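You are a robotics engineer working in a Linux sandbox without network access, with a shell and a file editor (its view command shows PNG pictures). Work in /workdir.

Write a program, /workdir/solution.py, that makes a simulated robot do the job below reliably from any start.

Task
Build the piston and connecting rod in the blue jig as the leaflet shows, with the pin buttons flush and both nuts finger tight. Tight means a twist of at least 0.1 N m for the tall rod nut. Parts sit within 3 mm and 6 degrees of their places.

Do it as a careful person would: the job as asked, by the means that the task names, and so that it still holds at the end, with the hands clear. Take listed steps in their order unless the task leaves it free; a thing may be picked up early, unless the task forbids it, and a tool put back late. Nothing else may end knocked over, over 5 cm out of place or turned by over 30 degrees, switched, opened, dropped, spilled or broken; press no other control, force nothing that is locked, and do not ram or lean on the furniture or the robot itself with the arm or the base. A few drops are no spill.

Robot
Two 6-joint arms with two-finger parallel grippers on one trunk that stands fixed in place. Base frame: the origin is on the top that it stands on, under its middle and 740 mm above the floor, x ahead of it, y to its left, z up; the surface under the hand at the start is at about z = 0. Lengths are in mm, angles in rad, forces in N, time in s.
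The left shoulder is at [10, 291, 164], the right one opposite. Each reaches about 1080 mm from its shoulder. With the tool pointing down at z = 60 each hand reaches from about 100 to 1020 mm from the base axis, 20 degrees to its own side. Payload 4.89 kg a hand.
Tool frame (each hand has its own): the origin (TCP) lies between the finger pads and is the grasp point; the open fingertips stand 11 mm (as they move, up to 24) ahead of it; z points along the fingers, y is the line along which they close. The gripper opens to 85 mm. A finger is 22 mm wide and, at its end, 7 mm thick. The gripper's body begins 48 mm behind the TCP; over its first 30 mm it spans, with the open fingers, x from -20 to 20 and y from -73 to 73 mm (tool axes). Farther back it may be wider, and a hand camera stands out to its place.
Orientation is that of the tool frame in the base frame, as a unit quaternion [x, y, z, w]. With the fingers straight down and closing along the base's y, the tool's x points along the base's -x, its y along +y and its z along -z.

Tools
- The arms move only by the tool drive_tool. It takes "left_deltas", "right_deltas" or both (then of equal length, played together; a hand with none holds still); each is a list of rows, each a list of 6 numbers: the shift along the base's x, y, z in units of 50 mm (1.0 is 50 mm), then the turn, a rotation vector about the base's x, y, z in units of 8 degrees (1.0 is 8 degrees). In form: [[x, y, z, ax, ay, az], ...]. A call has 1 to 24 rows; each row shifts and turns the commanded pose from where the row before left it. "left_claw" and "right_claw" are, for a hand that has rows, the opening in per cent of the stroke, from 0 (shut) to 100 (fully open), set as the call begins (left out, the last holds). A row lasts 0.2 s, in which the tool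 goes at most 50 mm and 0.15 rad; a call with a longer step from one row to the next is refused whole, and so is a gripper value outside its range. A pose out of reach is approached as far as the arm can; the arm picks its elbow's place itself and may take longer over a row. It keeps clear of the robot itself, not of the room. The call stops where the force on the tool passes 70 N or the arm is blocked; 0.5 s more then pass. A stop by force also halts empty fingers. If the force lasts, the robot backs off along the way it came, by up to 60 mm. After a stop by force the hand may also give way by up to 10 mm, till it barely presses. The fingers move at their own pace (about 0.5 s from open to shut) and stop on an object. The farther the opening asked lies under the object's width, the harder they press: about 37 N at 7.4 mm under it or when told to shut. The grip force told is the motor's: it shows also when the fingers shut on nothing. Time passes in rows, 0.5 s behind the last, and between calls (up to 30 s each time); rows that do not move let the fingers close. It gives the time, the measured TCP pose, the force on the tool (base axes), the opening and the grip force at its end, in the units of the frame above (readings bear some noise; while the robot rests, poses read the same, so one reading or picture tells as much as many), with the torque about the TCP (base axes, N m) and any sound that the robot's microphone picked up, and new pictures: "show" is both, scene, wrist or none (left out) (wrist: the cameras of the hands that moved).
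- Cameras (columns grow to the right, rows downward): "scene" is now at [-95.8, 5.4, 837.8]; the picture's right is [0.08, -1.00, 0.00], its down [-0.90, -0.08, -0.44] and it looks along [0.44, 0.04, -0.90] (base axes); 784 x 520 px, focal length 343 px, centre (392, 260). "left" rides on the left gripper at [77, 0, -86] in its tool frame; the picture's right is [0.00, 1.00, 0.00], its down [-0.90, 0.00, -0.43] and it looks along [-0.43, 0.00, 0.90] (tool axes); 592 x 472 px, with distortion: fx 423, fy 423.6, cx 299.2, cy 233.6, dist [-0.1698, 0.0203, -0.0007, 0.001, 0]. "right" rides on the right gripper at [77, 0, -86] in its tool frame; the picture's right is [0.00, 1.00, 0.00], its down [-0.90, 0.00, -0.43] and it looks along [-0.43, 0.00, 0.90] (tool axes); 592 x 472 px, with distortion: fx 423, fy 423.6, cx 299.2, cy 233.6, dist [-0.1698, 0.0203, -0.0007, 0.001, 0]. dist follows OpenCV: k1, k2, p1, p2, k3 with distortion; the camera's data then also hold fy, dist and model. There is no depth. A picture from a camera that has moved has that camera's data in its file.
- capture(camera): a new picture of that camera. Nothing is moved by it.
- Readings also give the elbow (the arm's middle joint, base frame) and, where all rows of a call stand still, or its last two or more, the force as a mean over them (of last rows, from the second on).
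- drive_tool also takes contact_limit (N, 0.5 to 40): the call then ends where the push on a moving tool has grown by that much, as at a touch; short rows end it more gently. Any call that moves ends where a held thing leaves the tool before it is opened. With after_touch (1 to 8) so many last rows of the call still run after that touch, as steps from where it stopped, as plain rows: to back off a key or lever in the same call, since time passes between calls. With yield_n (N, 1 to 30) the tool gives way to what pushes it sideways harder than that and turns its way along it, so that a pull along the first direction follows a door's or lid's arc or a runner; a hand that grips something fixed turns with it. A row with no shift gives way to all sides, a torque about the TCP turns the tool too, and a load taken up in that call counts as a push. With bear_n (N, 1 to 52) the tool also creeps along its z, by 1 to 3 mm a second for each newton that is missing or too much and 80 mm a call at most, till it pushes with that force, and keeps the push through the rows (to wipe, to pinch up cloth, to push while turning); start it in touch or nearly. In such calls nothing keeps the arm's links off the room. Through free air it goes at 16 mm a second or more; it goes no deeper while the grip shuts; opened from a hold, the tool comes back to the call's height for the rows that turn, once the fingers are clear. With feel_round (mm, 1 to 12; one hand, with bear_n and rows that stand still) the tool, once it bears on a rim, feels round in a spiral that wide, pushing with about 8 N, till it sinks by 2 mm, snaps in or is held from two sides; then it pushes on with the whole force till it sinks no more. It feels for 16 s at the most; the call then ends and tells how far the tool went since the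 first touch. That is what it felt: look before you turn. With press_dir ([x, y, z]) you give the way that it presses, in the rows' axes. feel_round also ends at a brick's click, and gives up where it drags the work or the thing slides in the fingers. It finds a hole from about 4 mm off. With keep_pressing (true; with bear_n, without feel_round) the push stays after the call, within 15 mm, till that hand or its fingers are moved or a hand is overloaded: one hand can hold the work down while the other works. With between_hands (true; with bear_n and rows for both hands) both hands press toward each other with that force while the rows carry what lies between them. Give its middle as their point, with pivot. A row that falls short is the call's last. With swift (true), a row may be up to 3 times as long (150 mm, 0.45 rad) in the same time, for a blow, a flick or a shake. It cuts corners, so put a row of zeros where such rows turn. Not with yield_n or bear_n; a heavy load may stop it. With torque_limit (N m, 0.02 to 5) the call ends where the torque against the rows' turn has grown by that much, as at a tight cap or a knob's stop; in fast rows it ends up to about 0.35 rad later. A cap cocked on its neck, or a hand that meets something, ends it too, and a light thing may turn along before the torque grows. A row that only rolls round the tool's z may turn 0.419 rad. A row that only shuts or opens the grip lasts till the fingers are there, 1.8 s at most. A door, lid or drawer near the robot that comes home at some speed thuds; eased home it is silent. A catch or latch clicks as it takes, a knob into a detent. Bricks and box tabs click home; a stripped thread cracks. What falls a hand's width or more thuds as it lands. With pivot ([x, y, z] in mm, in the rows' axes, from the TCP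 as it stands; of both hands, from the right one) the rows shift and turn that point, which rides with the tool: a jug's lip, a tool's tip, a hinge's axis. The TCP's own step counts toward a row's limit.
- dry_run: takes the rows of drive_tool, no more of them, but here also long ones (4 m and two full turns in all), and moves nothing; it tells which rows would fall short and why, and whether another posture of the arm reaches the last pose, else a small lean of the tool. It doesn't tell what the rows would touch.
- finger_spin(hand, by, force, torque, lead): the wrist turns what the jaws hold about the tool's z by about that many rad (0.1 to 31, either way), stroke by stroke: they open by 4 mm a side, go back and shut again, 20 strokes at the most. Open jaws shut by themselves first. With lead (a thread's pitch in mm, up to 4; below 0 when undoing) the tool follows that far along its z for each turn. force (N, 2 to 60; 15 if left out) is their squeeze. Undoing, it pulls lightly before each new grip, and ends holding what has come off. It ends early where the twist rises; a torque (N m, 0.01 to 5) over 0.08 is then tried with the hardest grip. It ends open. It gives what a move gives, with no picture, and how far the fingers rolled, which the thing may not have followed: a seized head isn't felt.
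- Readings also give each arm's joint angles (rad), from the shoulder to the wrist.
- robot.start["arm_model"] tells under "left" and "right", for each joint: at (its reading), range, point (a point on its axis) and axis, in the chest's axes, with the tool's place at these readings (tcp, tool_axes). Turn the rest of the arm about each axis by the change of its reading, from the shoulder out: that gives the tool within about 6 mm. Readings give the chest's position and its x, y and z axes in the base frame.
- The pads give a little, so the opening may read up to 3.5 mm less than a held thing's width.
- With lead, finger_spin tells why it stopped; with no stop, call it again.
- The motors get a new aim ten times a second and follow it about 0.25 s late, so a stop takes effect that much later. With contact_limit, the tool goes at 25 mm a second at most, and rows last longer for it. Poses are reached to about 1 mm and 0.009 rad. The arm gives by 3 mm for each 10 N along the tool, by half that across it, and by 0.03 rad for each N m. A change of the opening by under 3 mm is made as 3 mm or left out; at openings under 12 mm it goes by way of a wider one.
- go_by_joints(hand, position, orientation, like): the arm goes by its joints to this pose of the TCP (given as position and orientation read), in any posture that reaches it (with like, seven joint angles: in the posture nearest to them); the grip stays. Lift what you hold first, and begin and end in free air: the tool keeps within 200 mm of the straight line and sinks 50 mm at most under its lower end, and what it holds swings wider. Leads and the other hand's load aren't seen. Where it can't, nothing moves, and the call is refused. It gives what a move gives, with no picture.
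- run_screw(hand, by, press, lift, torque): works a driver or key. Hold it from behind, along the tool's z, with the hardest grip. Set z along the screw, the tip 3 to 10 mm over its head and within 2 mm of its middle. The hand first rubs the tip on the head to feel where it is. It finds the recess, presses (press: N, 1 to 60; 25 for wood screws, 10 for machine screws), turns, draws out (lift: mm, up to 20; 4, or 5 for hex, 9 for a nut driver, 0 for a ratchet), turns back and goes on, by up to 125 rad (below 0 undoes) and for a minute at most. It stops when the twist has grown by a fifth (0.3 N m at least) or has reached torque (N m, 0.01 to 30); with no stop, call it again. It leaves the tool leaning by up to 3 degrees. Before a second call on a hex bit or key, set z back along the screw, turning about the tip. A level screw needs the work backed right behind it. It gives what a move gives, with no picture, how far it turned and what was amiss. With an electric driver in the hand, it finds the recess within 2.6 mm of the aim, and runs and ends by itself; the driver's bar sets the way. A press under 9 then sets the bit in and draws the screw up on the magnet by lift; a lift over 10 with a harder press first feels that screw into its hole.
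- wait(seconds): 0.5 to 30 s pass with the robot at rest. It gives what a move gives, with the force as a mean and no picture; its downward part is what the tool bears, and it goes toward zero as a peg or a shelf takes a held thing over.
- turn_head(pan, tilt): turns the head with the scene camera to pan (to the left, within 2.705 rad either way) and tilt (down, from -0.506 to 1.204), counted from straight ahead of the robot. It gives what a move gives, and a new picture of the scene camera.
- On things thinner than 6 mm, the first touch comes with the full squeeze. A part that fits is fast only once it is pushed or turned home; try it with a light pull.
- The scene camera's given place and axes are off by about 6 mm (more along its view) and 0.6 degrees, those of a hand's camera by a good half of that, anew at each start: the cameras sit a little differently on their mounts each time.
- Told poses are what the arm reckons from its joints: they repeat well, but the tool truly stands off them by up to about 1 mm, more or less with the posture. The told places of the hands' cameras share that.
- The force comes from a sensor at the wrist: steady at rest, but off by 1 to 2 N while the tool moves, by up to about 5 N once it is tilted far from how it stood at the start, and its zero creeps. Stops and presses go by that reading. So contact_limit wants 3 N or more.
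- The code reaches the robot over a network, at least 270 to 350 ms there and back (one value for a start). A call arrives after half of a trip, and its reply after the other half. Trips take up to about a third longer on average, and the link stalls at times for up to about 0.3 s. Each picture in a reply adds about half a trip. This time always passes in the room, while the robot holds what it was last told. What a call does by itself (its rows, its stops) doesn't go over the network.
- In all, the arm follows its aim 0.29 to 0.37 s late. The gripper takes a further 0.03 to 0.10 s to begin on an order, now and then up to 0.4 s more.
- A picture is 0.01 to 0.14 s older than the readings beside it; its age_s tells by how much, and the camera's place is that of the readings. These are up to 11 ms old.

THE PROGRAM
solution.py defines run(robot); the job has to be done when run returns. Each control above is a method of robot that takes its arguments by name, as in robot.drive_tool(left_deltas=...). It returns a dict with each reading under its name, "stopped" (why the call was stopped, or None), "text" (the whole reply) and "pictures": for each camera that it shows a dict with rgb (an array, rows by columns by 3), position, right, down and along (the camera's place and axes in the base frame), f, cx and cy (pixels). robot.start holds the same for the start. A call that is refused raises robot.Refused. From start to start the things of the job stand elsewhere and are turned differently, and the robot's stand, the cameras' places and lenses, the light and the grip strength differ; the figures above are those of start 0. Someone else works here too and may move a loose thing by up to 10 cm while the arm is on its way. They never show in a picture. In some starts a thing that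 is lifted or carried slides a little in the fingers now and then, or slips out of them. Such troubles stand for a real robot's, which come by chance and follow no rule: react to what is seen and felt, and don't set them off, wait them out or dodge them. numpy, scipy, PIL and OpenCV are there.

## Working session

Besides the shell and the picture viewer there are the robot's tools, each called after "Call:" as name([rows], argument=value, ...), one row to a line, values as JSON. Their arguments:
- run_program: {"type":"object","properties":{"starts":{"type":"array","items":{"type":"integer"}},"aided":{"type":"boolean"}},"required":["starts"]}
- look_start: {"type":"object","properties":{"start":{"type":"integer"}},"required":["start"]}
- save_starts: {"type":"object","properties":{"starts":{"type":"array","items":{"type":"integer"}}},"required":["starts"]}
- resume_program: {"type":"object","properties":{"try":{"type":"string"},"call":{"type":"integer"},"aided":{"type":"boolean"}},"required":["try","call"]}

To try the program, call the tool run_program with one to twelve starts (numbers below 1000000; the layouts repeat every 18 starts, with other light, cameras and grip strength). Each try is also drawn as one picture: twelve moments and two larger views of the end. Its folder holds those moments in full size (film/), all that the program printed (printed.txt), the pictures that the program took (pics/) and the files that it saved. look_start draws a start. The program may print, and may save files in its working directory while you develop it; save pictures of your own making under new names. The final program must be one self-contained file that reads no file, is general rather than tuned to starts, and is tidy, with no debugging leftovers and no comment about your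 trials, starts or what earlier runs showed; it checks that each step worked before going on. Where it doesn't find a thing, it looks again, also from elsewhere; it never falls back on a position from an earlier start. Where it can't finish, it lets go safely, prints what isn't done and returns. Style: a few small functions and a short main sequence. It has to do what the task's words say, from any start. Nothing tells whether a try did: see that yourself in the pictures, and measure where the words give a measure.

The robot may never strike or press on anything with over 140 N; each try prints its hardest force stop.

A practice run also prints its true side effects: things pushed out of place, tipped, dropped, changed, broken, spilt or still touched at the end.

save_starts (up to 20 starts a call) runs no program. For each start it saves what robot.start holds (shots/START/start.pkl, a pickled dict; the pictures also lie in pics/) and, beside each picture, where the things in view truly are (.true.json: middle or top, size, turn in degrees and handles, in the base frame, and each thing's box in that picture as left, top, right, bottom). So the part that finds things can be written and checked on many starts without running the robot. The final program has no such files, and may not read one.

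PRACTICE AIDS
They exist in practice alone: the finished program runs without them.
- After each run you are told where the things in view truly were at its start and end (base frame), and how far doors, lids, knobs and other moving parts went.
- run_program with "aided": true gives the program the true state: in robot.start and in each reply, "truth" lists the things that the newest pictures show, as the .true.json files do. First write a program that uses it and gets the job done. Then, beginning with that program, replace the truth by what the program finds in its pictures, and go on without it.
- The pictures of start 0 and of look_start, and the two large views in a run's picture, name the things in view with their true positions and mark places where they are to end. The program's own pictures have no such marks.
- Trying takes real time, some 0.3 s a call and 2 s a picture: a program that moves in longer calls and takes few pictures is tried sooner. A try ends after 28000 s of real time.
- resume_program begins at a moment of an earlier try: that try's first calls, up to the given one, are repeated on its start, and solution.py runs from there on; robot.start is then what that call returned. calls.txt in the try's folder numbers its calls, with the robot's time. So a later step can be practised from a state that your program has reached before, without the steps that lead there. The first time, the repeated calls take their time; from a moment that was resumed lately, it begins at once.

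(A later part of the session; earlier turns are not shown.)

```bash
cd /workdir; cat src/25_robot.py src/30_vision.py src/35_search.py
```

```text
# ---------------------------------------------------------------- the robot's shape

SIDES = {"left": 1, "right": -1}
ARM_BASE = np.array([60.0, 420.0, 164.0])
UPPER_ARM, FOREARM, SIDE_STEP, WRIST_LINK, HAND_LENGTH, WIDE_OPEN = 425, 392, 134, 100, 242, 85
DOWN = turn("y", 180)
CAMERA = frame((77, 0, -86), np.array([[0, 1, 0], [-0.9019, 0, -0.432], [-0.432, 0, 0.9019]]).T)
MAST = (np.array([11.0, 0, 107]), np.array([-170.0, 0, 830]), 20)
HUGE = 1e8
TABLE = np.array([[0, 0, -HUGE, HUGE]])


def tip_reach(opening):
    """How far the fingertips stand ahead of the TCP."""
    return np.sqrt(57.5 ** 2 - (opening / 2 - 5.5) ** 2) - 33


def hand_boxes(opening):
    """Half of the hand, as x, y and z ranges in the tool's frame: pad, its back, knuckle, palm, links, camera."""
    y, tip = opening / 2, tip_reach(opening)
    return np.array([(-11, 11, y, y + 7.5, tip - 37.5, tip), (-7.5, 7.5, y + 7.5, y + 13.5, tip - 45, tip - 6),
                     (-19, 19, y + 2, y + 33, tip - 60, tip - 40), (-20, 20, 0, 41, -80, -48),
                     (-15, 15, 41, max(62, y + 31), -78, -48), (-55, 101, 0, 16, -120, -84)])


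def finger_shape(opening):
    """What the hand's own camera sees of it."""
    y, tip = opening / 2, tip_reach(opening)
    link = loft([[(x, b + d, z) for x, d in ((-20, 0), (20, 0), (20, 24), (-20, 24))]
                 for b, z in ((3, -80), (y + 1, tip - 40))])
    return (box(*hand_boxes(opening)[0]) + box(-8, 8, y + 7.5, y + 14.5, tip - 40, tip - 5)
            + box(-19, 19, y + 2, y + 35, tip - 60, tip - 36) + link).twice()


def mirrored(pose, side):
    mirror = np.diag([1, SIDES[side], 1, 1])
    return mirror @ pose @ mirror


def posture_of(side, pose):
    """The arm's swing, the wrist's reach and height from the shoulder, and the hand's pitch, lean and roll."""
    pose = mirrored(pose, side)
    x, z = pose[:3, 0], pose[:3, 2]
    wrist = pose[:3, 3] - HAND_LENGTH * z - ARM_BASE
    swing = np.arctan2(wrist[1], wrist[0]) + np.arcsin(min(SIDE_STEP / norm(wrist[:2]), 1))
    ahead, outward = np.array([[np.cos(swing), np.sin(swing), 0], [-np.sin(swing), np.cos(swing), 0]])
    link = unit(np.cross(z, outward))
    wrist -= WRIST_LINK * link
    hand = np.arctan2(-link[2], link @ ahead), np.arcsin(z @ outward), np.arctan2(np.cross(link, x) @ z, -link @ x)
    return np.r_[np.degrees(swing), wrist @ ahead, wrist[2], np.degrees(hand)]


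def pose_of(side, posture):
    swing, reach, height, pitch, lean, roll = posture
    wrist = frame(ARM_BASE) @ turn("z", swing) @ shift(reach, -SIDE_STEP, height) @ turn("y", pitch)
    hand = shift(WRIST_LINK) @ turn("x", lean) @ turn("z", roll) @ DOWN @ shift(z=HAND_LENGTH)
    return mirrored(wrist @ hand, side)


def within_range(posture):
    _, reach, height, _, _, roll = posture
    return abs(roll) < 171 and reach > 0 and 157 < np.hypot(reach, height) < 795


def links(side, pose):
    """The arm as bars (two ends, radius): base, shoulder, upper arm, elbow, forearm, wrist, hand."""
    swing, reach, height = posture_of(side, pose)[:3]
    span = np.hypot(reach, height)
    rise = np.arctan2(height, reach) + np.arccos(
        np.clip((UPPER_ARM ** 2 + span ** 2 - FOREARM ** 2) / (2 * UPPER_ARM * span), -1, 1))
    x, z = UPPER_ARM * np.cos(rise), UPPER_ARM * np.sin(rise)
    joints = [(0, 0, -164), (0, 0, 0), (0, -138, 0), (x, -138, z), (x, -7, z), (reach, -7, height),
              (reach, -SIDE_STEP, height)]
    joints = np.r_[apply(frame(ARM_BASE) @ turn("z", swing), joints) * (1, SIDES[side], 1),
                   apply(pose, [(0, 0, -HAND_LENGTH), (0, 0, -115)])]
    hand = apply(pose, [(0, -48, -52), (0, 48, -52), (-30, 0, -100), (82, 0, -100), (0, 0, -52), (0, 0, 5)])
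    return list(zip(joints, joints[1:], (75, 64, 55, 60, 45, 42, 42, 40))) + list(zip(hand[::2], hand[1::2], [24] * 3))


def balls_along(bars):
    return np.concatenate([np.linspace(np.r_[a, radius], np.r_[b, radius], 2 + int(norm(b - a) / radius))
                           for a, b, radius in bars])


def box_gaps(boxes, pose, balls):
    """The least distance from each box of a hand at `pose`, or from its mirror image, to the balls."""
    points = (balls[:, :3] - pose[:3, 3]) @ pose[:3, :3]
    points[:, 1] = abs(points[:, 1])
    out = np.maximum(boxes[:, None, 0::2] - points, points - boxes[:, None, 1::2])
    return (norm(np.maximum(out, 0), axis=2) + np.minimum(out.max(2), 0) - balls[:, 3]).min(1, initial=99)


def ball_gap(some, others):
    return (cdist(some[:, :3], others[:, :3]) - some[:, 3:] - others[:, 3]).min(initial=99)


def swing_limits(side, pose, things):
    """How far an arm can swing before its shoulder's housing meets something tall, or might."""
    swing = posture_of(side, pose)[0]
    if "rack" not in things:
        return -165, max(swing, -5) + 1
    balls = np.concatenate([skin_at(*thing) for thing in things.items()])
    tall = balls[balls[:, 2] > 105, :2] * (1, SIDES[side]) - ARM_BASE[:2]
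    met = heading(tall[norm(tall, axis=1) < 222].T) + 90
    return min(met[met < swing].max(initial=-185) + 20, swing - 1), max(met[met >= swing].min(initial=185) - 20, swing + 1)


class Room:
    """What one arm has to keep clear of: the things, the wall behind the leaflet, the mast and the other arm."""

    def __init__(self, side, things, swings, other_links):
        self.side, self.things, self.swings, self.known = side, {"stand": np.eye(4), **things}, swings, {}
        leaflet = things["leaflet"][0, 3]
        wall = (leaflet + np.sign(leaflet) * (120 + HUGE), 0, 0, HUGE)
        self.bounds = np.r_[[wall], balls_along([MAST] + other_links)]
        self.rough = np.concatenate([TABLE] + [skin_at(*thing) for thing in self.things.items()])

    @cached_property
    def fine(self):
        points = [skin_at(*thing, True)[:, :3] for thing in self.things.items()]
        return KDTree(np.concatenate([np.zeros((0, 3))] + points), balanced_tree=False)

    def clearance(self, pose, opening, load=None):
        """How near the hand and its load come to the things; -99 where the arm cannot stand so."""
        posture = posture_of(self.side, pose)
        if not (within_range(posture) and self.swings[0] < posture[0] < self.swings[1]):
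            return -99
        boxes = hand_boxes(opening) if load is None else np.r_[hand_boxes(opening), [load]]
        bars = links(self.side, pose)
        arm = balls_along(bars[2:8])[3:]
        if min(*box_gaps(boxes, pose, np.r_[self.bounds, balls_along(bars[:3])]), ball_gap(arm, self.bounds)) < 12:
            return -99
        near = self.rough[norm(self.rough[:, :3] - pose[:3, 3], axis=1) - self.rough[:, 3] < 220]
        gaps = np.r_[box_gaps(boxes, pose, near), ball_gap(arm, self.rough[::3]) + 3]
        for index in np.flatnonzero(gaps[:-1] < 4) if gaps.min() > -9 else ():
            gaps[index] = min(self.fine_gap(boxes[index], pose), 8)
        return gaps.min()

    def fine_gap(self, box, pose):
        middles = apply(pose, box.reshape(3, 2).mean(1) * [(1, 1, 1), (1, -1, 1)])
        near = self.fine.query_ball_point(middles, norm(box[1::2] - box[::2]) / 2 + 6)
        points = self.fine.data[np.concatenate(near).astype(int)]
        return box_gaps(box[None], pose, np.r_[TABLE, np.c_[points, np.zeros(len(points))]])[0]

    def crowding(self, poses, opening, least=0.3):
        """The cost of a tight fit at these poses: infinite where less than `least` is left."""
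        cost = 0
        for pose in poses:
            key = np.round(pose * 50).astype(int).tobytes(), opening
                self.known[key] = self.clearance(pose, opening)
            if self.known[key] < least:
                return np.inf
            cost = max(cost, 60 / (1 + max(self.known[key], 0)))
        return cost

    def route(self, start, goal, opening, load):
        """The lowest clear way up, across and down to the goal, or None."""
        for height in np.arange(max(min(start[2, 3], goal[2, 3]), 110), 600, 30):
            top = raised(goal, height)
            way = [raised(start, height)] + across_to(self.side, raised(start, height), top)
            if all(self.clearance(pose, opening, load) > 22 for pose in way[len(way) // 2::-1] + way[len(way) // 2:]):
                clear = all(self.clearance(pose, opening) > 0 for pose in line(top, goal, 30))
                return way + [top, goal] if clear else None
        return None


def across_to(side, start, goal):
    """The poses on the way from posture to posture, which leads round the base and unwinds the wrist."""
    a, b = posture_of(side, start), posture_of(side, goal)
    poses = [pose_of(side, posture) for posture in np.linspace(a, b, 9)]
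    count = max(max(apart(p, q) / np.array([44, 8])) for p, q in zip(poses, poses[1:]))
    return [pose_of(side, posture) for posture in np.linspace(a, b, 2 + int(8 * count))[1:]]


# ---------------------------------------------------------------- pictures

class View:
    """A picture with its camera; `blind` holds triangles of what stands before the scene."""

    def __init__(self, picture):
        u, _, vt = np.linalg.svd(np.array([picture["right"], picture["down"], picture["along"]]).T)
        self.pose = self.told = frame(picture["position"], u @ vt)
        self.focus = np.array([picture["f"], picture.get("fy", picture["f"])])
        self.centre = np.array([picture["cx"], picture["cy"]]) - 0.5
        self.lens = np.array(picture.get("dist", np.zeros(5)), float)
        self.image = cv2.GaussianBlur(np.asarray(picture["rgb"], np.float32), (0, 0), 0.7)
        self.blind, self.field = np.zeros((0, 3, 3)), None

    @property
    def eye(self):
        return self.pose[:3, 3]

    def project(self, points):
        q = (points - self.eye) @ self.pose[:3, :3]
        x = q[..., :2] / np.maximum(q[..., 2:], 1.0)
        r2 = np.minimum((x * x).sum(-1, keepdims=True), 2.0)
        k1, k2, skew = self.lens[0], self.lens[1], self.lens[[3, 2]]
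        return (x * (1 + k1 * r2 + k2 * r2 * r2 + 2 * (x @ skew)[..., None]) + r2 * skew) * self.focus + self.centre

    def on_level(self, pixels, z):
        """The points at height z that these pixels look at."""
        flat = (np.asarray(pixels, float).reshape(-1, 1, 2) - self.centre) / self.focus
        flat = cv2.undistortPointsIter(flat, np.eye(3), self.lens, None, None, (3, 20, 1e-8))[:, 0]
        rays = np.c_[flat, np.ones(len(flat))] @ self.pose[:3, :3].T
        return self.eye + rays * (z - self.eye[2]) / np.minimum(rays[:, 2:], -0.05)

    def frames(self, points, margin=3):
        pixels = self.project(points)
        inside = (pixels > margin) & (pixels < np.array(self.image.shape[1::-1]) - 1 - margin)
        return inside.all(-1) & ((points - self.eye) @ self.pose[:3, 2] > 20)

    def sample(self, pixels):
        pixels = pixels.astype(np.float32)
        return cv2.remap(self.image, pixels[..., 0], pixels[..., 1], cv2.INTER_LINEAR,
                         borderMode=cv2.BORDER_REPLICATE)


def hidden(eye, points, triangles):
    """Which of the points lie behind one of the triangles."""
    a, b, c = (triangles - eye).astype(np.float32).transpose(1, 0, 2)
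    rays = (points - eye - 0.6 * unit(points - eye)).astype(np.float32)
    volume = (np.cross(a, b) * c).sum(1)
    solid = abs(volume) > 1e-2
    u, v, w = (rays @ (np.cross(p, q)[solid] / volume[solid, None]).T for p, q in ((a, b), (b, c), (c, a)))
    return ((np.minimum(np.minimum(u, v), w) > 0) & (u + v + w > 1)).any(1)


def outline(view, solid, cover=Shape(), gap=3.0):
    """Points on the edges of a solid that the view shows, `gap` pixels apart, and their directions."""
    a, b, n1, n2 = solid.edges.transpose(1, 0, 2)
    front1, front2 = ((view.eye - a) * n1).sum(1) > 0, ((view.eye - a) * n2).sum(1) > 0
    shown = np.where(solid.sharp, front1 | front2, front1 != front2)
    a, b = a[shown], b[shown]
    length = np.clip(norm(view.project(a) - view.project(b), axis=1), 1e-6, 700)
    ends = np.r_[0, np.cumsum(length)]
    marks = np.arange(gap / 2, ends[-1], gap)
    edge = np.searchsorted(ends, marks) - 1
    points = a[edge] + (b - a)[edge] * ((marks - ends[edge]) / length[edge])[:, None]
    keep = view.frames(points)
    keep[keep] = ~hidden(view.eye, points[keep], np.r_[solid.triangles, cover.triangles, view.blind])
    return points[keep], unit(b - a)[edge[keep]]


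def across(view, points, directions):
    """The pixels of points on edges, and the edges' normals in the picture."""
    pixels = view.project(points)
    return pixels, unit(view.project(points + 0.2 * directions) - pixels)[:, ::-1] * (1, -1)


def edge_offsets(view, pixels, normals, reach):
    """How far along each normal the likeliest edge in the picture lies, and how clear it is (0 to 1)."""
    span = np.arange(-reach - 1.5, reach + 1.51, 0.5)
    line = pixels[:, None] + normals[:, None] * span[:, None]
    profile = sum(view.sample(line + normals[:, None, ::-1] * (k, -k)) for k in (-1.5, 0, 1.5)) / 3
    slope = norm(profile[:, 2:] - profile[:, :-2], axis=2)
    low, mid, high, span = slope[:, :-2], slope[:, 1:-1], slope[:, 2:], span[2:-2]
    merit = (mid >= low) * (mid > high) * np.sqrt(mid) * np.exp(-0.5 * (span / (0.6 * reach)) ** 2)
    best = np.arange(len(pixels)), merit.argmax(1)
    low, mid, high = low[best], mid[best], high[best]
    offsets = span[best[1]] + np.clip(0.25 * (low - high) / np.minimum(low + high - 2 * mid, -1e-6), -0.5, 0.5)
    return offsets, np.clip((mid - 2) / 8, 0, 1) * (merit[best] > 0)


def edge_support(view, points, directions, shifts):
    """For each of the shifts, how many of these edge points it lays on edges in the picture."""
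    if len(points) == 0:
        return np.zeros(len(shifts))
    normals = 2 * across(view, points, directions)[1]
    pixels = view.project(points + shifts[:, None])
    return np.clip(norm(view.sample(pixels + normals) - view.sample(pixels - normals), axis=2) / 20, 0, 1).sum(1)


def slid(shape, pose, views, cover, axes, span):
    """The pose, shifted along two axes to where the shape fits best."""
    shifts = np.mgrid[-span:span:21j, -span:span:21j].reshape(2, -1).T @ axes
    support = sum(edge_support(view, *outline(view, shape.at(pose), cover, 5), shifts) for view in views)
    return shift(*shifts[np.argmax((support + 1) * (1 - 0.1 * norm(shifts, axis=1) / span))]) @ pose


def edge_equations(view, points, directions, pivot, reach):
    """For a twist about `pivot`: how it moves edge points in the picture, how far they should go, and weights."""
    if len(points) < 3:
        return np.zeros((0, 6)), np.zeros(0), np.zeros(0)
    pixels, normals = across(view, points, directions)
    local = apply(inv(pivot), points)
    slopes = [((view.project(apply(pivot @ twist(0.01 * e), local)) - pixels) * normals).sum(1) / 0.01
              for e in np.eye(6)]
    return (np.array(slopes).T,) + edge_offsets(view, pixels, normals, reach)


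def solve_robustly(slopes, offsets, weights, reach, spread, so_far):
    """The step that best closes the offsets, heeding outliers little and the total's expected spread."""
    stiffness = 1 / np.maximum(spread, 1e-4) ** 2
    step = np.zeros(len(spread))
    for _ in range(6):
        w = 0.3 * weights / (1 + ((offsets - slopes @ step) / (0.3 * reach)) ** 2) ** 2
        step = np.linalg.solve(slopes.T @ (slopes * w[:, None]) + np.diag(stiffness),
                               slopes.T @ (w * offsets) - stiffness * so_far)
    return step


def fit(shape, pose, views, spread, cover=Shape(), reaches=(5, 4, 3, 2, 2), pivot=np.eye(4)):
    """Moves a shape onto the edges in the views; `spread` is how far each twist about `pivot` may go.

    Gives the pose and the share of the shape's edges that the views bear out."""
    total = np.zeros(6)
    for reach in reaches:
        solid = shape.at(pose)
        rows = [edge_equations(view, *outline(view, solid, cover), pose @ pivot, reach) for view in views]
        slopes, offsets, weights = (np.concatenate(part) for part in zip(*rows))
        if len(offsets) < 10:
            return pose, 0.0
        step = solve_robustly(slopes, offsets, weights, reach, np.array(spread, float), total)
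        pose, total = pose @ pivot @ twist(step) @ inv(pivot), total + step
    return pose, weights[abs(offsets - slopes @ step) < 1].sum() / (len(weights) + 10)


def refit(shape, pose, views, spread, cover, pivot, axes, span):
    """Fits a shape where it is expected, unless it fits clearly better after a shift along the two axes."""
    here, there = (fit(shape, start, views, spread, cover, pivot=pivot)
                   for start in (pose, slid(shape, pose, views, cover, axes, span)))
    return there if there[1] > here[1] + 0.05 else here


# ---------------------------------------------------------------- finding things

UPRIGHT, ON_END, OVERTURNED = np.eye(4), turn("x", 90), turn("x", 180)

# The ways in which a thing can rest, each with the turn about z after which it looks the same.
RESTS = {
    "jig": [(UPRIGHT, 180)], "rack": [(UPRIGHT, 180)],
    "pin board": [(UPRIGHT, 360)], "bearing board": [(UPRIGHT, 360)],
    "piston": [(UPRIGHT, 180), (OVERTURNED, 1), (ON_END, 360), (turn("y", 90), 360)],
    "rod": [(turn("x", 89), 360)],
    "pin": [(UPRIGHT, 180), (ON_END, 1)],
    "button": [(ON_END, 1), (turn("x", -14), 360)],
    "shell": [(UPRIGHT, 180), (OVERTURNED, 180), (ON_END, 360)],
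    "gauge": [(UPRIGHT, 180), (ON_END, 1)],
    "cap": [(UPRIGHT, 180), (OVERTURNED, 180), (ON_END, 360)],
    "nut": [(UPRIGHT, 60), (OVERTURNED, 1), (turn("x", 98), 360)],
}
FLAT, LEANING, LEVEL = (5, 5, 1, 0.01, 0.01, 8), (5, 5, 4, 8, 8, 8), np.eye(3)[:2]
FIXTURES = ("jig", "leaflet", "rack", "pin board", "bearing board")
FEET = sum((lathe([(radius, 0), (radius, 100)]).at(shift(x, y)) for x, y, radius in
            ((0, 0, 50), (60, 420, 95), (60, -420, 95))), Shape())
BENCH = np.array([[-330.0, -560.0], [760.0, 560.0]])


def middle(shape):
    return (shape.triangles.min((0, 1)) + shape.triangles.max((0, 1))) / 2


def resting(shape, attitude):
    """The pose of a shape that lies in this attitude on z = 0, with its middle over the origin."""
    points = apply(attitude, shape.triangles.reshape(-1, 3))
    return shift(*-(points.min(0) + points.max(0))[:2] / 2, -points[:, 2].min()) @ attitude


def edge_field(view):
    """A view's edges on a map of the table round the camera's foot: doubled direction times clarity; sight."""
    coarse = np.mgrid[-395:396:10, -395:396:10, 0:1].T[0] * view.eye[2] / 300 + view.eye * (1, 1, 0)
    points = coarse.reshape(-1, 3)
    seen = (view.frames(points) & ~hidden(view.eye, points, view.blind)).reshape(80, 80, 1)
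    fine = cv2.resize(np.dstack([view.project(coarse), seen]).astype(np.float32), (800, 800))
    picture, seen = view.sample(fine[..., :2]), fine[..., 2] > 0.95
    gx, gy = (cv2.Sobel(picture, cv2.CV_32F, *axis, scale=1 / 8) for axis in ((1, 0), (0, 1)))
    cosine, sine = (gx * gx - gy * gy).sum(2), (2 * gx * gy).sum(2)
    power = np.hypot(cosine, sine) + 1e-6
    clarity = np.clip((np.sqrt(power) - 2) / 7, 0, 1) * seen / power
    return (127 * np.dstack([cosine * clarity, sine * clarity, seen])).astype(np.int8)


def height_map(solid):
    """Gives a function that tells how high the solid stands over points of the table."""
    top = np.zeros((np.ptp(BENCH, axis=0)[::-1] / 2).astype(int), np.float32)
    for corners in solid.triangles[np.argsort(solid.triangles[..., 2].max(1))]:
        cv2.fillConvexPoly(top, np.round((corners[:, :2] - BENCH[0]) / 2).astype(np.int32), corners[:, 2].max())

    def height_at(points):
        cells = np.clip(np.round((points[..., :2] - BENCH[0]) / 2).astype(int), 0, np.array(top.shape[::-1]) - 1)
        return top[cells[..., 1], cells[..., 0]]
    return height_at


class Chart:
    """A grid over a part of the table, on which the edges of all views are laid at any level."""

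    def __init__(self, views, corners, cell):
        self.origin, self.cell = corners[0], cell
        self.size = tuple(int(n) for n in (corners[1] - corners[0]) / cell)
        self.fields, self.levels = [], {}
        for view in views:
            view.field = edge_field(view) if view.field is None else view.field
            side = int(800 / max(300 * cell / view.eye[2], 1))
            field = cv2.resize(view.field.astype(np.float32) / 127, (side, side), interpolation=cv2.INTER_AREA)
            field = cv2.GaussianBlur(field, (0, 0), 0.4 if side == 800 else 0.7)
            field[..., :2] /= np.maximum(np.hypot(field[..., :1], field[..., 1:2]), min(side / 640, 1))
            self.fields.append((view.eye, field))

    def edges_at(self, z):
        if z not in self.levels:
            total = np.zeros(self.size[::-1] + (3,), np.float32)
            for eye, field in self.fields:
                scale = len(field) * 0.375 / max(eye[2] - z, 1)
                onto = np.c_[np.eye(2) * scale * self.cell, (self.origin - eye[:2]) * scale + (len(field) - 1) / 2]
                total += cv2.warpAffine(field, onto, self.size, flags=cv2.INTER_LINEAR | cv2.WARP_INVERSE_MAP)
            self.levels[z] = [np.pad(total[..., k] / (total[..., 2] + 0.4), 40) for k in (0, 1)]
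        return self.levels[z]

    def match(self, points, directions):
        """How well edges at these points are borne out, with the origin over each cell."""
        score = np.zeros(self.size[::-1], np.float32)
        for point, angle in zip(points, 2 * np.arctan2(directions[:, 1], directions[:, 0])):
            x, y = np.round(point[:2] / self.cell).astype(int) + 40
            level = round(point[2] / (2 * self.cell)) * 2 * self.cell
            for edges, share in zip(self.edges_at(level), (-np.cos(angle), -np.sin(angle))):
                cv2.scaleAdd(edges[y:y + self.size[1], x:x + self.size[0]], share / len(points), score, score)
        return score


def top_view(solid, cell):
    """Points on the level edges that a solid shows from above, and their directions."""
    above = View(dict(rgb=np.zeros((200, 200)), position=(0, 0, 3000), right=(1, 0, 0), down=(0, -1, 0),
                      along=(0, 0, -1), f=3000 / cell, cx=100, cy=100))
    points, directions = outline(above, solid, gap=1.2)
    level = np.flatnonzero(abs(directions[:, 2]) < 0.5)
    level = level[::1 + len(level) // 70]
    return points[level], directions[level]


def likely_poses(shape, rests, floors, views, ground, corners):
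    """The poses at which a resting shape fits the views' edges best, where the ground leaves room for it.

    Each comes with a handicap, which is for lying in an unusual way."""
    radius = norm(np.ptp(shape.triangles, axis=(0, 1))[:2]) / 2
    chart = Chart(views, corners, np.clip(radius / 20, 1.5, 6))
    top, found = ground(chart.origin + chart.cell * np.indices(chart.size).T), []
    for (attitude, period), floor in product(rests, floors):
        room = cv2.erode(abs(top - floor), np.ones((3, 3))) < 4
        if not room.any():
            continue
        rest, handicap = shift(z=floor) @ resting(shape, attitude), 0.1 * (attitude is not rests[0][0])
        points, directions = top_view(shape.at(rest), chart.cell)
        turns = [turn("z", yaw) for yaw in np.arange(0, period, np.degrees(1.8 * chart.cell / radius))]
        best, which = np.zeros_like(top), np.zeros(top.shape, int)
        for index, turned in enumerate(turns):
            score = chart.match(apply(turned, points), apply(turned, directions))
            which[score > best], best = index, np.maximum(best, score)
        best *= room
        for _ in range(5):
            _, score, _, cell = cv2.minMaxLoc(best)
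            place = shift(*chart.origin + chart.cell * np.array(cell)) @ turns[which[cell[::-1]]]
            found.append((score - handicap / 2, place @ rest, handicap))
            cv2.circle(best, cell, 6, 0, -1)
    return [entry[1:] for entry in sorted(found, key=lambda entry: -entry[0])[:8] if entry[0] > 0.05]


def level_pivot(shape, pose):
    """The base's axes at the middle of a shape, in the shape's frame."""
    return frame(middle(shape), pose[:3, :3].T)


def fit_resting(shape, pose, views, cover, may_lean, span=6):
    """Fits a shape without tilting it, unless a lean fits clearly better."""
    pose, pivot = slid(shape, pose, views, cover, LEVEL, span), level_pivot(shape, pose)
    flat = fit(shape, pose, views, FLAT, cover, pivot=pivot)
    leaning = fit(shape, flat[0], views, LEANING, cover, (6, 5, 4, 3, 2, 2), pivot) if may_lean else flat
    return leaning if leaning[1] > flat[1] + 0.07 else flat


def locate(name, shape, views, cover, corners=BENCH, haunts=()):
    """Where in the views a thing rests, among the things in `cover`, and how well it fits there.

    It may rest on the table, on a board or at one of its haunts."""
    loose, ground = kind_of(name) not in FIXTURES, height_map(cover + FEET)

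    def tried(pose, handicap, free=True):
        place = apply(pose, middle(shape))
        near = sorted((view for view in views if view.frames(place)), key=lambda view: norm(view.eye - place))[:5]
        pose, quality = fit_resting(shape, pose, near, cover, loose, 6 if loose else 16) if near else (pose, 0)
        afloat = apply(pose, shape.triangles)[..., 2].min() - ground(place)
        pose = shift(z=-afloat) @ pose if free and abs(afloat) < 2.5 else pose
        points = skin_at(name, pose)
        sunk = free and np.mean(np.maximum(points[:, 2], 0) < ground(points) - 3) > 0.15
        return 0 if sunk else quality - handicap, pose, handicap, free

    guesses = likely_poses(shape, RESTS[kind_of(name)], (0, 11) if loose else (0,), views, ground, corners)
    found = [tried(*guess) for guess in guesses] + [tried(pose, 0, False) for pose in haunts]
    for _, pose, *rest in sorted(found, key=lambda entry: -entry[0])[:2]:
        pivot = level_pivot(shape, pose)
        found += [tried(pose @ pivot @ turn("z", yaw) @ inv(pivot), *rest) for yaw in (-10, 0, 10, 180)]
    quality, pose = max(found, key=lambda entry: entry[0], default=(0, np.eye(4)))[:2]
    return pose, quality


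def locate_leaflet(view):
    """The pose at which the leaflet's face is best seen as a white sheet on a darker ground."""
    def border(margin):
        u, v = 210 + margin, 153 + margin
        corners = np.array([(-u, -v), (u, -v), (u, v), (-u, v)])
        y, up = np.linspace(corners, np.roll(corners, 1, 0), 8, endpoint=False).reshape(-1, 2).T
        return np.c_[0.5 * up - 20, y, 0.866 * up + 132]

    places = np.mgrid[120:720:12, -300:300:12, 0:1].reshape(3, -1).T
    best = np.eye(4), 0.0
    for yaw in np.r_[-30:31:3, 150:211:3]:
        inside, outside = (view.sample(view.project(apply(turn("z", yaw), border(margin) + places[:, None]))).min(2)
                           for margin in (-8, 14))
        score = np.clip((inside - outside) / 40, -1, 1).mean(1)
        if score.max() > best[1]:
            best = turn("z", yaw) @ shift(*places[score.argmax()]), score.max()
    return best[0]


def pad_edges(view):
    """Points on those edges of the finger pads that their own camera sees best, and their directions."""
    ends = np.array([(11, 6.5, -34), (11, 6.5, -4), (11, 1.4, -35), (11, 1.4, -4), (-11, 0, -34), (-11, 0, -4),
                     (11, 1.5, -3.7), (11, 6.5, -3.7), (11, 2, -37.6), (11, 6.5, -37.6), (-8, 0, 0), (8, 0, 0)])
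    ends += (0, view.opening / 2, tip_reach(view.opening))
    ends = apply(view.tool, np.r_[ends, ends * (1, -1, 1)])
    return np.linspace(ends[::2], ends[1::2], 8).reshape(-1, 3), np.tile(unit(ends[1::2] - ends[::2]), (8, 1))


def calibrate(views, jig):
    """How a hand's camera sits off its told place, from its pads and the jig. Gives that and the jig's pose."""
    shifts = np.mgrid[-9:9:0.8, -9:9:0.8, -16:16:0.8].reshape(3, -1).T
    support = sum(edge_support(view, *pad_edges(view), shifts @ view.told[:3, :3].T) for view in views[:3])
    total, spread = np.r_[-shifts[support.argmax()], np.zeros(7)], np.array([4, 4, 4, 0.4, 0.4, 0.4, 20, 20, 3, 10])
    for view in views:
        view.pose = view.told @ twist(total[:6])
    jig = slid(SHAPES["jig"], jig, views, Shape(), LEVEL, 15)
    for reach in (6, 5, 4, 3, 2, 2):
        rows = []
        for view in views:
            view.pose = view.told @ twist(total[:6])
            edges = outline(view, SHAPES["jig"].at(jig))
            slopes, offsets, weights = edge_equations(view, *edges, view.pose, reach)
            rows.append((np.c_[-slopes, edge_equations(view, *edges, jig, reach)[0][:, [0, 1, 2, 5]]], offsets, weights))
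            slopes, offsets, weights = edge_equations(view, *pad_edges(view), view.pose, min(reach, 4))
            rows.append((np.c_[-slopes, np.zeros((len(slopes), 4))], offsets, weights))
        step = solve_robustly(*(np.concatenate(part) for part in zip(*rows)), reach, spread, total)
        total, jig = total + step, jig @ shift(*step[6:9]) @ turn("z", step[9])
    return twist(total[:6]), jig
```

```bash
cd /workdir; cat src/40_arms.py src/50_find.py
```

```text
# ---------------------------------------------------------------- moving and looking

ROW_UNITS = np.array([50, 50, 50, 8, 8, 8])
ASIDE, FAR_ASIDE, PARKING_HEIGHT = 20, 120, 600


class Arm:
    """One arm, with what it was last told, what it holds and how its camera sits."""

    def __init__(self, robot, side):
        self.robot, self.side, self.reading = robot, side, robot.start
        self.bias, self.mount = np.eye(4), np.eye(4)
        self.aim, self.opening = self.pose, self.width
        self.holds = self.grip = self.exit = None
        self.busy = False

    @property
    def pose(self):
        axes = Rotation.from_quat(self.reading[self.side + "_orientation"]).as_matrix()
        return self.bias @ frame(self.reading[self.side + "_position"], axes)

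    @property
    def width(self):
        return self.reading[self.side + "_width"]

    @property
    def parked(self):
        return posture_of(self.side, self.aim)[2] > PARKING_HEIGHT - 30

    @property
    def load(self):
        """The box about the held part, in the tool's frame."""
        if self.holds is None:
            return None
        points = skin_at(self.holds, inv(self.grip))[:, :3]
        return np.c_[points.min(0) - 2, points.max(0) + 2].ravel()

    def rows(self, poses):
        steps = [step_between(a, b) / ROW_UNITS for a, b in zip([self.aim] + poses, poses)]
        return {self.side + "_deltas": np.array(steps).tolist()}

    def drive(self, poses, opening=None, **limits):
        """Plays one row for each pose. Gives the reason if the robot stopped."""
        self.opening = self.opening if opening is None else min(opening, WIDE_OPEN)
        claw = {self.side + "_claw": 100 * self.opening / WIDE_OPEN} if opening is not None else {}
        self.reading = self.robot.drive_tool(**self.rows(poses), **claw, **limits)
        miss = step_between(poses[-1], self.pose)
        lost = self.reading["stopped"] or norm(miss[:3]) > 3 or norm(miss[3:]) > 2
        self.aim = self.pose if lost else stepped(poses[-1], miss * (0 if limits else 0.5))
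        watch(self, poses, limits)  # dev
        return self.reading["stopped"]

    def glide(self, poses, pace=45, **limits):
        """Moves through the poses on straight lines. Gives the reason if the robot stopped."""
        poses = [p for a, b in zip([self.aim] + poses, poses) for p in line(a, b, pace)]
        while poses:
            poses = line(self.aim, poses[0], 49) + poses[1:]
            if self.drive(poses[:24], **limits):
                return self.reading["stopped"]
            poses = poses[24:]
        return None

    def move(self, poses, pace=45, **limits):
        """Glides to the last pose, or raises a setback."""
        stopped = self.glide(poses, pace, **limits)
        if stopped or apart(self.pose, poses[-1])[0] > 5:
            raise Setback(f"the {self.side} arm did not get there ({(stopped or 'it fell short')[:100]})")

    def settle(self, pose):
        for _ in range(3):
            if any(np.greater(apart(self.pose, pose), (0.6, 0.5))):
                self.move([pose], 10)

    def set_jaws(self, opening):
        self.drive([self.aim], opening)

    def back_off(self):
        """Leaves a tight place by the way that was noted on entering it."""
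        if self.exit is not None:
            self.glide([self.exit], 5, contact_limit=25)
        self.exit, self.busy = None, False

    def fault(self, poses):
        """Why the arm could not go through the poses, if so."""
        try:
            reply = self.robot.dry_run(**self.rows(poses))
        except self.robot.Refused as refusal:
            return str(refusal)
        return None if "every row is in reach" in reply else reply["text"]


class Cell:
    """The two arms and what is known of the things about them."""

    def __init__(self, robot):
        self.robot = robot
        self.arms = [Arm(robot, side) for side in SIDES]
        self.things, self.last_seen = {}, {}
        self.kept, self.built = list(KEPT), []
        self.chance = np.random.default_rng(0)

    def parts_in(self, holder):
        return [name for name in self.kept if KEPT[name][0] == holder]

    def place(self, name, pose):
        self.things[name] = self.last_seen[name] = pose
        for part in self.parts_in(name):
            self.place(part, pose @ KEPT[part][1])

    def forget(self, name):
        self.kept = [part for part in self.kept if part != name]
        for thing in [name] + self.parts_in(name):
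            self.things.pop(thing, None)

    def shape(self, name):
        """A thing's shape, with the parts that it keeps."""
        return sum((shape_of(part).at(KEPT[part][1]) for part in self.parts_in(name)), shape_of(name))

    def solid(self, names=None, without=()):
        """The known things, or some of them, as one shape."""
        names = self.things if names is None else names
        return sum((shape_of(name).at(self.things[name]) for name in names if name not in without), Shape())

    def other(self, arm):
        return self.arms[arm is self.arms[0]]

    def free_arms(self):
        return [arm for arm in self.arms if not arm.busy and arm.holds is None]

    def parking(self, arm, swing):
        """Where a hand will be once it has been asked to swing aside."""
        now = posture_of(arm.side, arm.aim)[0]
        swing = min(swing, swing_limits(arm.side, arm.aim, self.things)[1] - 3)
        if arm.busy or arm.parked and now > swing - 3:
            return arm.aim
        return pose_of(arm.side, (max(swing, now), 330, PARKING_HEIGHT, 0, 0, 0))

    def room(self, arm, swing=FAR_ASIDE, without=()):
        """The room that an arm has once the other has swung aside; with no swing, the other stays."""
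        other = self.other(arm)
        things = {name: pose for name, pose in self.things.items() if name not in without}
        return Room(arm.side, things, swing_limits(arm.side, arm.aim, things),
                    links(other.side, other.aim if swing is None else self.parking(other, swing)))

    def look(self, arm):
        reply = self.robot.capture(camera=arm.side)
        view = View(reply["pictures"][arm.side])
        view.opening, view.tool = arm.width, arm.bias @ view.told @ inv(CAMERA)
        view.pose = arm.bias @ view.told @ arm.mount
        bars = [MAST] + links(arm.side, arm.pose)[:3] + links(self.other(arm).side, self.other(arm).pose)
        keep(view, arm, self, reply)  # dev
        fingers = finger_shape(arm.width).at(view.tool)
        view.blind = sum((bar(*link) for link in bars), SHAPES["stand"] + fingers).triangles
        return view


def cheapest(options, surcharge):
    """Yields options (cost, ...) by their cost plus a surcharge, of which it works out as few as it can."""
    waiting = []
    for index, (cost, *option) in enumerate(sorted(options, key=lambda option: option[0])):
        while waiting and waiting[0][0] <= cost:
            yield heapq.heappop(waiting)[2]
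        cost += surcharge(*option) if cost < np.inf else 0
        if cost < np.inf:
            heapq.heappush(waiting, (cost, index, (cost, *option)))
    yield from (option for _, _, option in sorted(waiting))


def follow(arm, route, opening=None):
    """Goes up first, so that the corner is not cut and the jaws open in free air."""
    if apart(arm.aim, route[0])[0] > 3:
        arm.move(route[:1])
    if opening is not None and opening != arm.opening:
        arm.set_jaws(opening)
    arm.move(route[1:])


def park(cell, arm, swing=ASIDE):
    goal = cell.parking(arm, swing)
    if goal is not arm.aim:
        route = cell.room(arm, None).route(arm.aim, goal, arm.width, arm.load)
        if route is None:
            raise Setback(f"the {arm.side} arm has no way out")
        follow(arm, route)


def travel(cell, arm, goal, opening=None, then=()):
    """Takes the hand to the goal, provided that it can go on to the poses in `then`. Tells whether it did."""
    width = arm.width if opening is None else opening
    for swing in (ASIDE, FAR_ASIDE):
        room = cell.room(arm, swing)
        route = room.route(arm.aim, goal, width, arm.load)
        if route is None or any(room.clearance(pose, width) == -99 for pose in then):
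            continue
        park(cell, cell.other(arm), swing)
        trial = route[:1] + route[-2:0:-(len(route) // 5 + 1)][::-1] + [goal]
        for pose in then:
            leg = across_to(arm.side, trial[-1], pose)
            trial += leg[::-max(len(leg) // 4 + 1, 6)][::-1]
        fault = arm.fault(trial[:24])
        if fault is None:
            follow(arm, route, opening)
            return True
        note("fault", arm.side, fault[:150])  # dev
        if "other arm" not in fault:
            break
    return False


def look_at(cell, target, distance, yaw=None, slant=0, arms=None):
    """A picture of the target, taken as nearly as can be with the hand at this yaw and the sight at this slant."""
    def camera_stops(arm):
        room, roll = cell.room(arm), posture_of(arm.side, arm.aim)[5]
        for turned, slanted in product(range(0, 360, 30), {slant, 0, 20, 35}):
            sight = frame(target) @ turn("z", turned) @ turn("y", -slanted) @ shift(z=distance)
            pose = sight @ turn("y", 15) @ DOWN @ frame(-CAMERA[:3, 3])
            change = abs(posture_of(arm.side, pose)[5] - roll) / 8 if yaw is None else abs(wrap(turned - yaw))
            yield change + abs(slanted - slant) + effort(arm, target), arm, room, pose, sight[:3, 3]

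    def blocked(arm, room, pose, eye):
        sight = np.c_[np.linspace(0.9 * target + 0.1 * eye, eye, 12), np.zeros(12)]
        free = (room.clearance(pose, WIDE_OPEN) > 22
                and ball_gap(sight, np.r_[room.bounds, balls_along(links(arm.side, pose)[:3])]) > 10)
        return 100 * hidden(eye, target[None] + (0, 0, 8), cover)[0] if free else np.inf

    cover = (cell.solid() + SHAPES["stand"]).triangles
    stops = (stop for arm in arms or cell.free_arms() for stop in camera_stops(arm))
    for _, arm, _, pose, _ in islice(cheapest(stops, blocked), 12):
        if travel(cell, arm, pose, WIDE_OPEN):
            return [cell.look(arm)]
    return []


def effort(arm, place):
    """The cost of using this arm at this place: for coming out of its parking, and for reaching across."""
    return 30 * arm.parked + 0.2 * max(-place[1] * SIDES[arm.side], 0)


# ---------------------------------------------------------------- getting to know the bench

INNER_STOPS, OUTER_STOPS = (np.array([(390, y, 0), (110, y, 0), (110, -y, 0), (390, -y, 0)], float) for y in (110, 330))
CERTAIN, SURE, LIKELY = 0.55, 0.4, 0.22


def around(place, span):
    return np.clip(place[:2] + np.array([[-span], [span]]), *BENCH)


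def tour(cell, stops, arms=None):
    return [view for stop in stops for view in look_at(cell, stop, 430, arms=arms)]


def searches(cell, name):
    """Where to look for a thing next, and which part of the bench to search then: near its last place, then all."""
    if name in cell.last_seen:
        place = np.r_[np.clip(cell.last_seen[name][:2, 3], *BENCH), 0]
        yield [place], around(place, 140)
        yield [place + step for step in ((90, 90, 0), (-90, 90, 0), (-90, -90, 0), (90, -90, 0))], around(place, 260)
    yield np.r_[OUTER_STOPS[:2], INNER_STOPS, OUTER_STOPS[2:]], BENCH
    yield [np.array([x, y, 0.0]) for x, y in ((560, -330), (250, -220), (-120, -150), (-120, 150), (250, 220), (560, 330))], BENCH


def find(cell, name, views, haunts=()):
    """Finds a thing in the views or in new ones, which it adds to them. Unless it is certain, it looks closely."""
    shape, cover = cell.shape(name), cell.solid()
    for stops, corners in chain([((), BENCH)] if views else [], searches(cell, name)):
        views += tour(cell, stops)
        for _ in range(2):
            pose, quality = locate(name, shape, views, cover, corners, haunts)
            note("locate", name, pose, quality)  # dev
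            if quality < LIKELY:
                break
            if quality < CERTAIN or len(stops):
                place, distance = apply(pose, middle(shape)), 200 + np.ptp(shape.triangles, axis=(0, 1)).max()
                close = [view for yaw in (-60, 60) for view in look_at(cell, place, distance, yaw, 20)]
                views += close
                pose, quality = locate(name, shape, close, cover, around(place, 20), haunts)
                note("closely", name, pose, quality)  # dev
            if quality > SURE:
                return cell.place(name, pose)
    raise Unfinished(f"the {name} was not found")


def set_up(cell, arm, views):
    """Finds how an arm's camera sits and how the arm errs, so that it sees the jig at its place on z = 0."""
    jig, new = cell.things["jig"], []
    for yaw, slant in ((-80, 30), (0, 10), (80, 30), (-150 * SIDES[arm.side], 20)):
        new += look_at(cell, jig[:3, 3] + (0, 0, 60), 360, yaw, slant, [arm])
    mount, seen = calibrate(new, jig) if len(new) > 1 else (None, None)
    if mount is None or fit(SHAPES["jig"], seen, new, [0.01] * 6, reaches=(2,))[1] < SURE:
        raise Setback(f"the {arm.side} camera does not agree with the jig")
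    if views:
        cell.place("jig", shift(z=-seen[2, 3]) @ seen)
    arm.mount, arm.bias = mount, frame(cell.things["jig"][:3, 3] - seen[:3, 3])
    arm.aim = arm.bias @ arm.aim
    note("set up", arm.side, seen, arm.bias[:3, 3])  # dev
    for view in views + new:
        view.pose, view.field = arm.bias @ view.told @ mount, None
    return views + new


def find_jig(cell, arm):
    """Finds the jig roughly, with one arm. Gives the views."""
    views = []
    for stops in (INNER_STOPS, INNER_STOPS * (1, 0, 1) + (60, 0, 0)):
        views += tour(cell, stops * (1, SIDES[arm.side], 1), [arm])
        pose, quality = locate("jig", SHAPES["jig"], views, cell.solid(["leaflet"]))
        note("jig", pose, quality)  # dev
        if quality > LIKELY:
            cell.place("jig", pose)
            return views
    raise Unfinished("the jig was not found")


def survey(cell):
    """Finds all things. The arm that is turned farther inward begins, as the rack may stand by a shoulder."""
    first, second = sorted(cell.arms, key=lambda arm: posture_of(arm.side, arm.aim)[0])
    for arm in cell.arms:
        arm.aim, arm.bias, arm.mount = inv(arm.bias) @ arm.aim, np.eye(4), np.eye(4)
    cell.things.clear()
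    cell.place("leaflet", locate_leaflet(View(cell.robot.start["pictures"]["scene"])))
    park(cell, second)
    views = set_up(cell, first, find_jig(cell, first))
    second.busy = True
    find(cell, "rack", views)
    second.busy = False
    views += set_up(cell, second, [])
    views += tour(cell, OUTER_STOPS * (1, SIDES[second.side], 1))
    cell.place("leaflet", fit_resting(SHAPES["leaflet"], cell.things["leaflet"], views, Shape(), False, 20)[0])
    for name in ("bearing board", "pin board", "piston", "cap", "first nut", "second nut"):
        find(cell, name, views)
    jig = cell.things["jig"]
    if (inv(jig) @ cell.things["pin board"])[1, 3] > 0:
        cell.place("jig", jig @ turn("z", 180))
    return True
```

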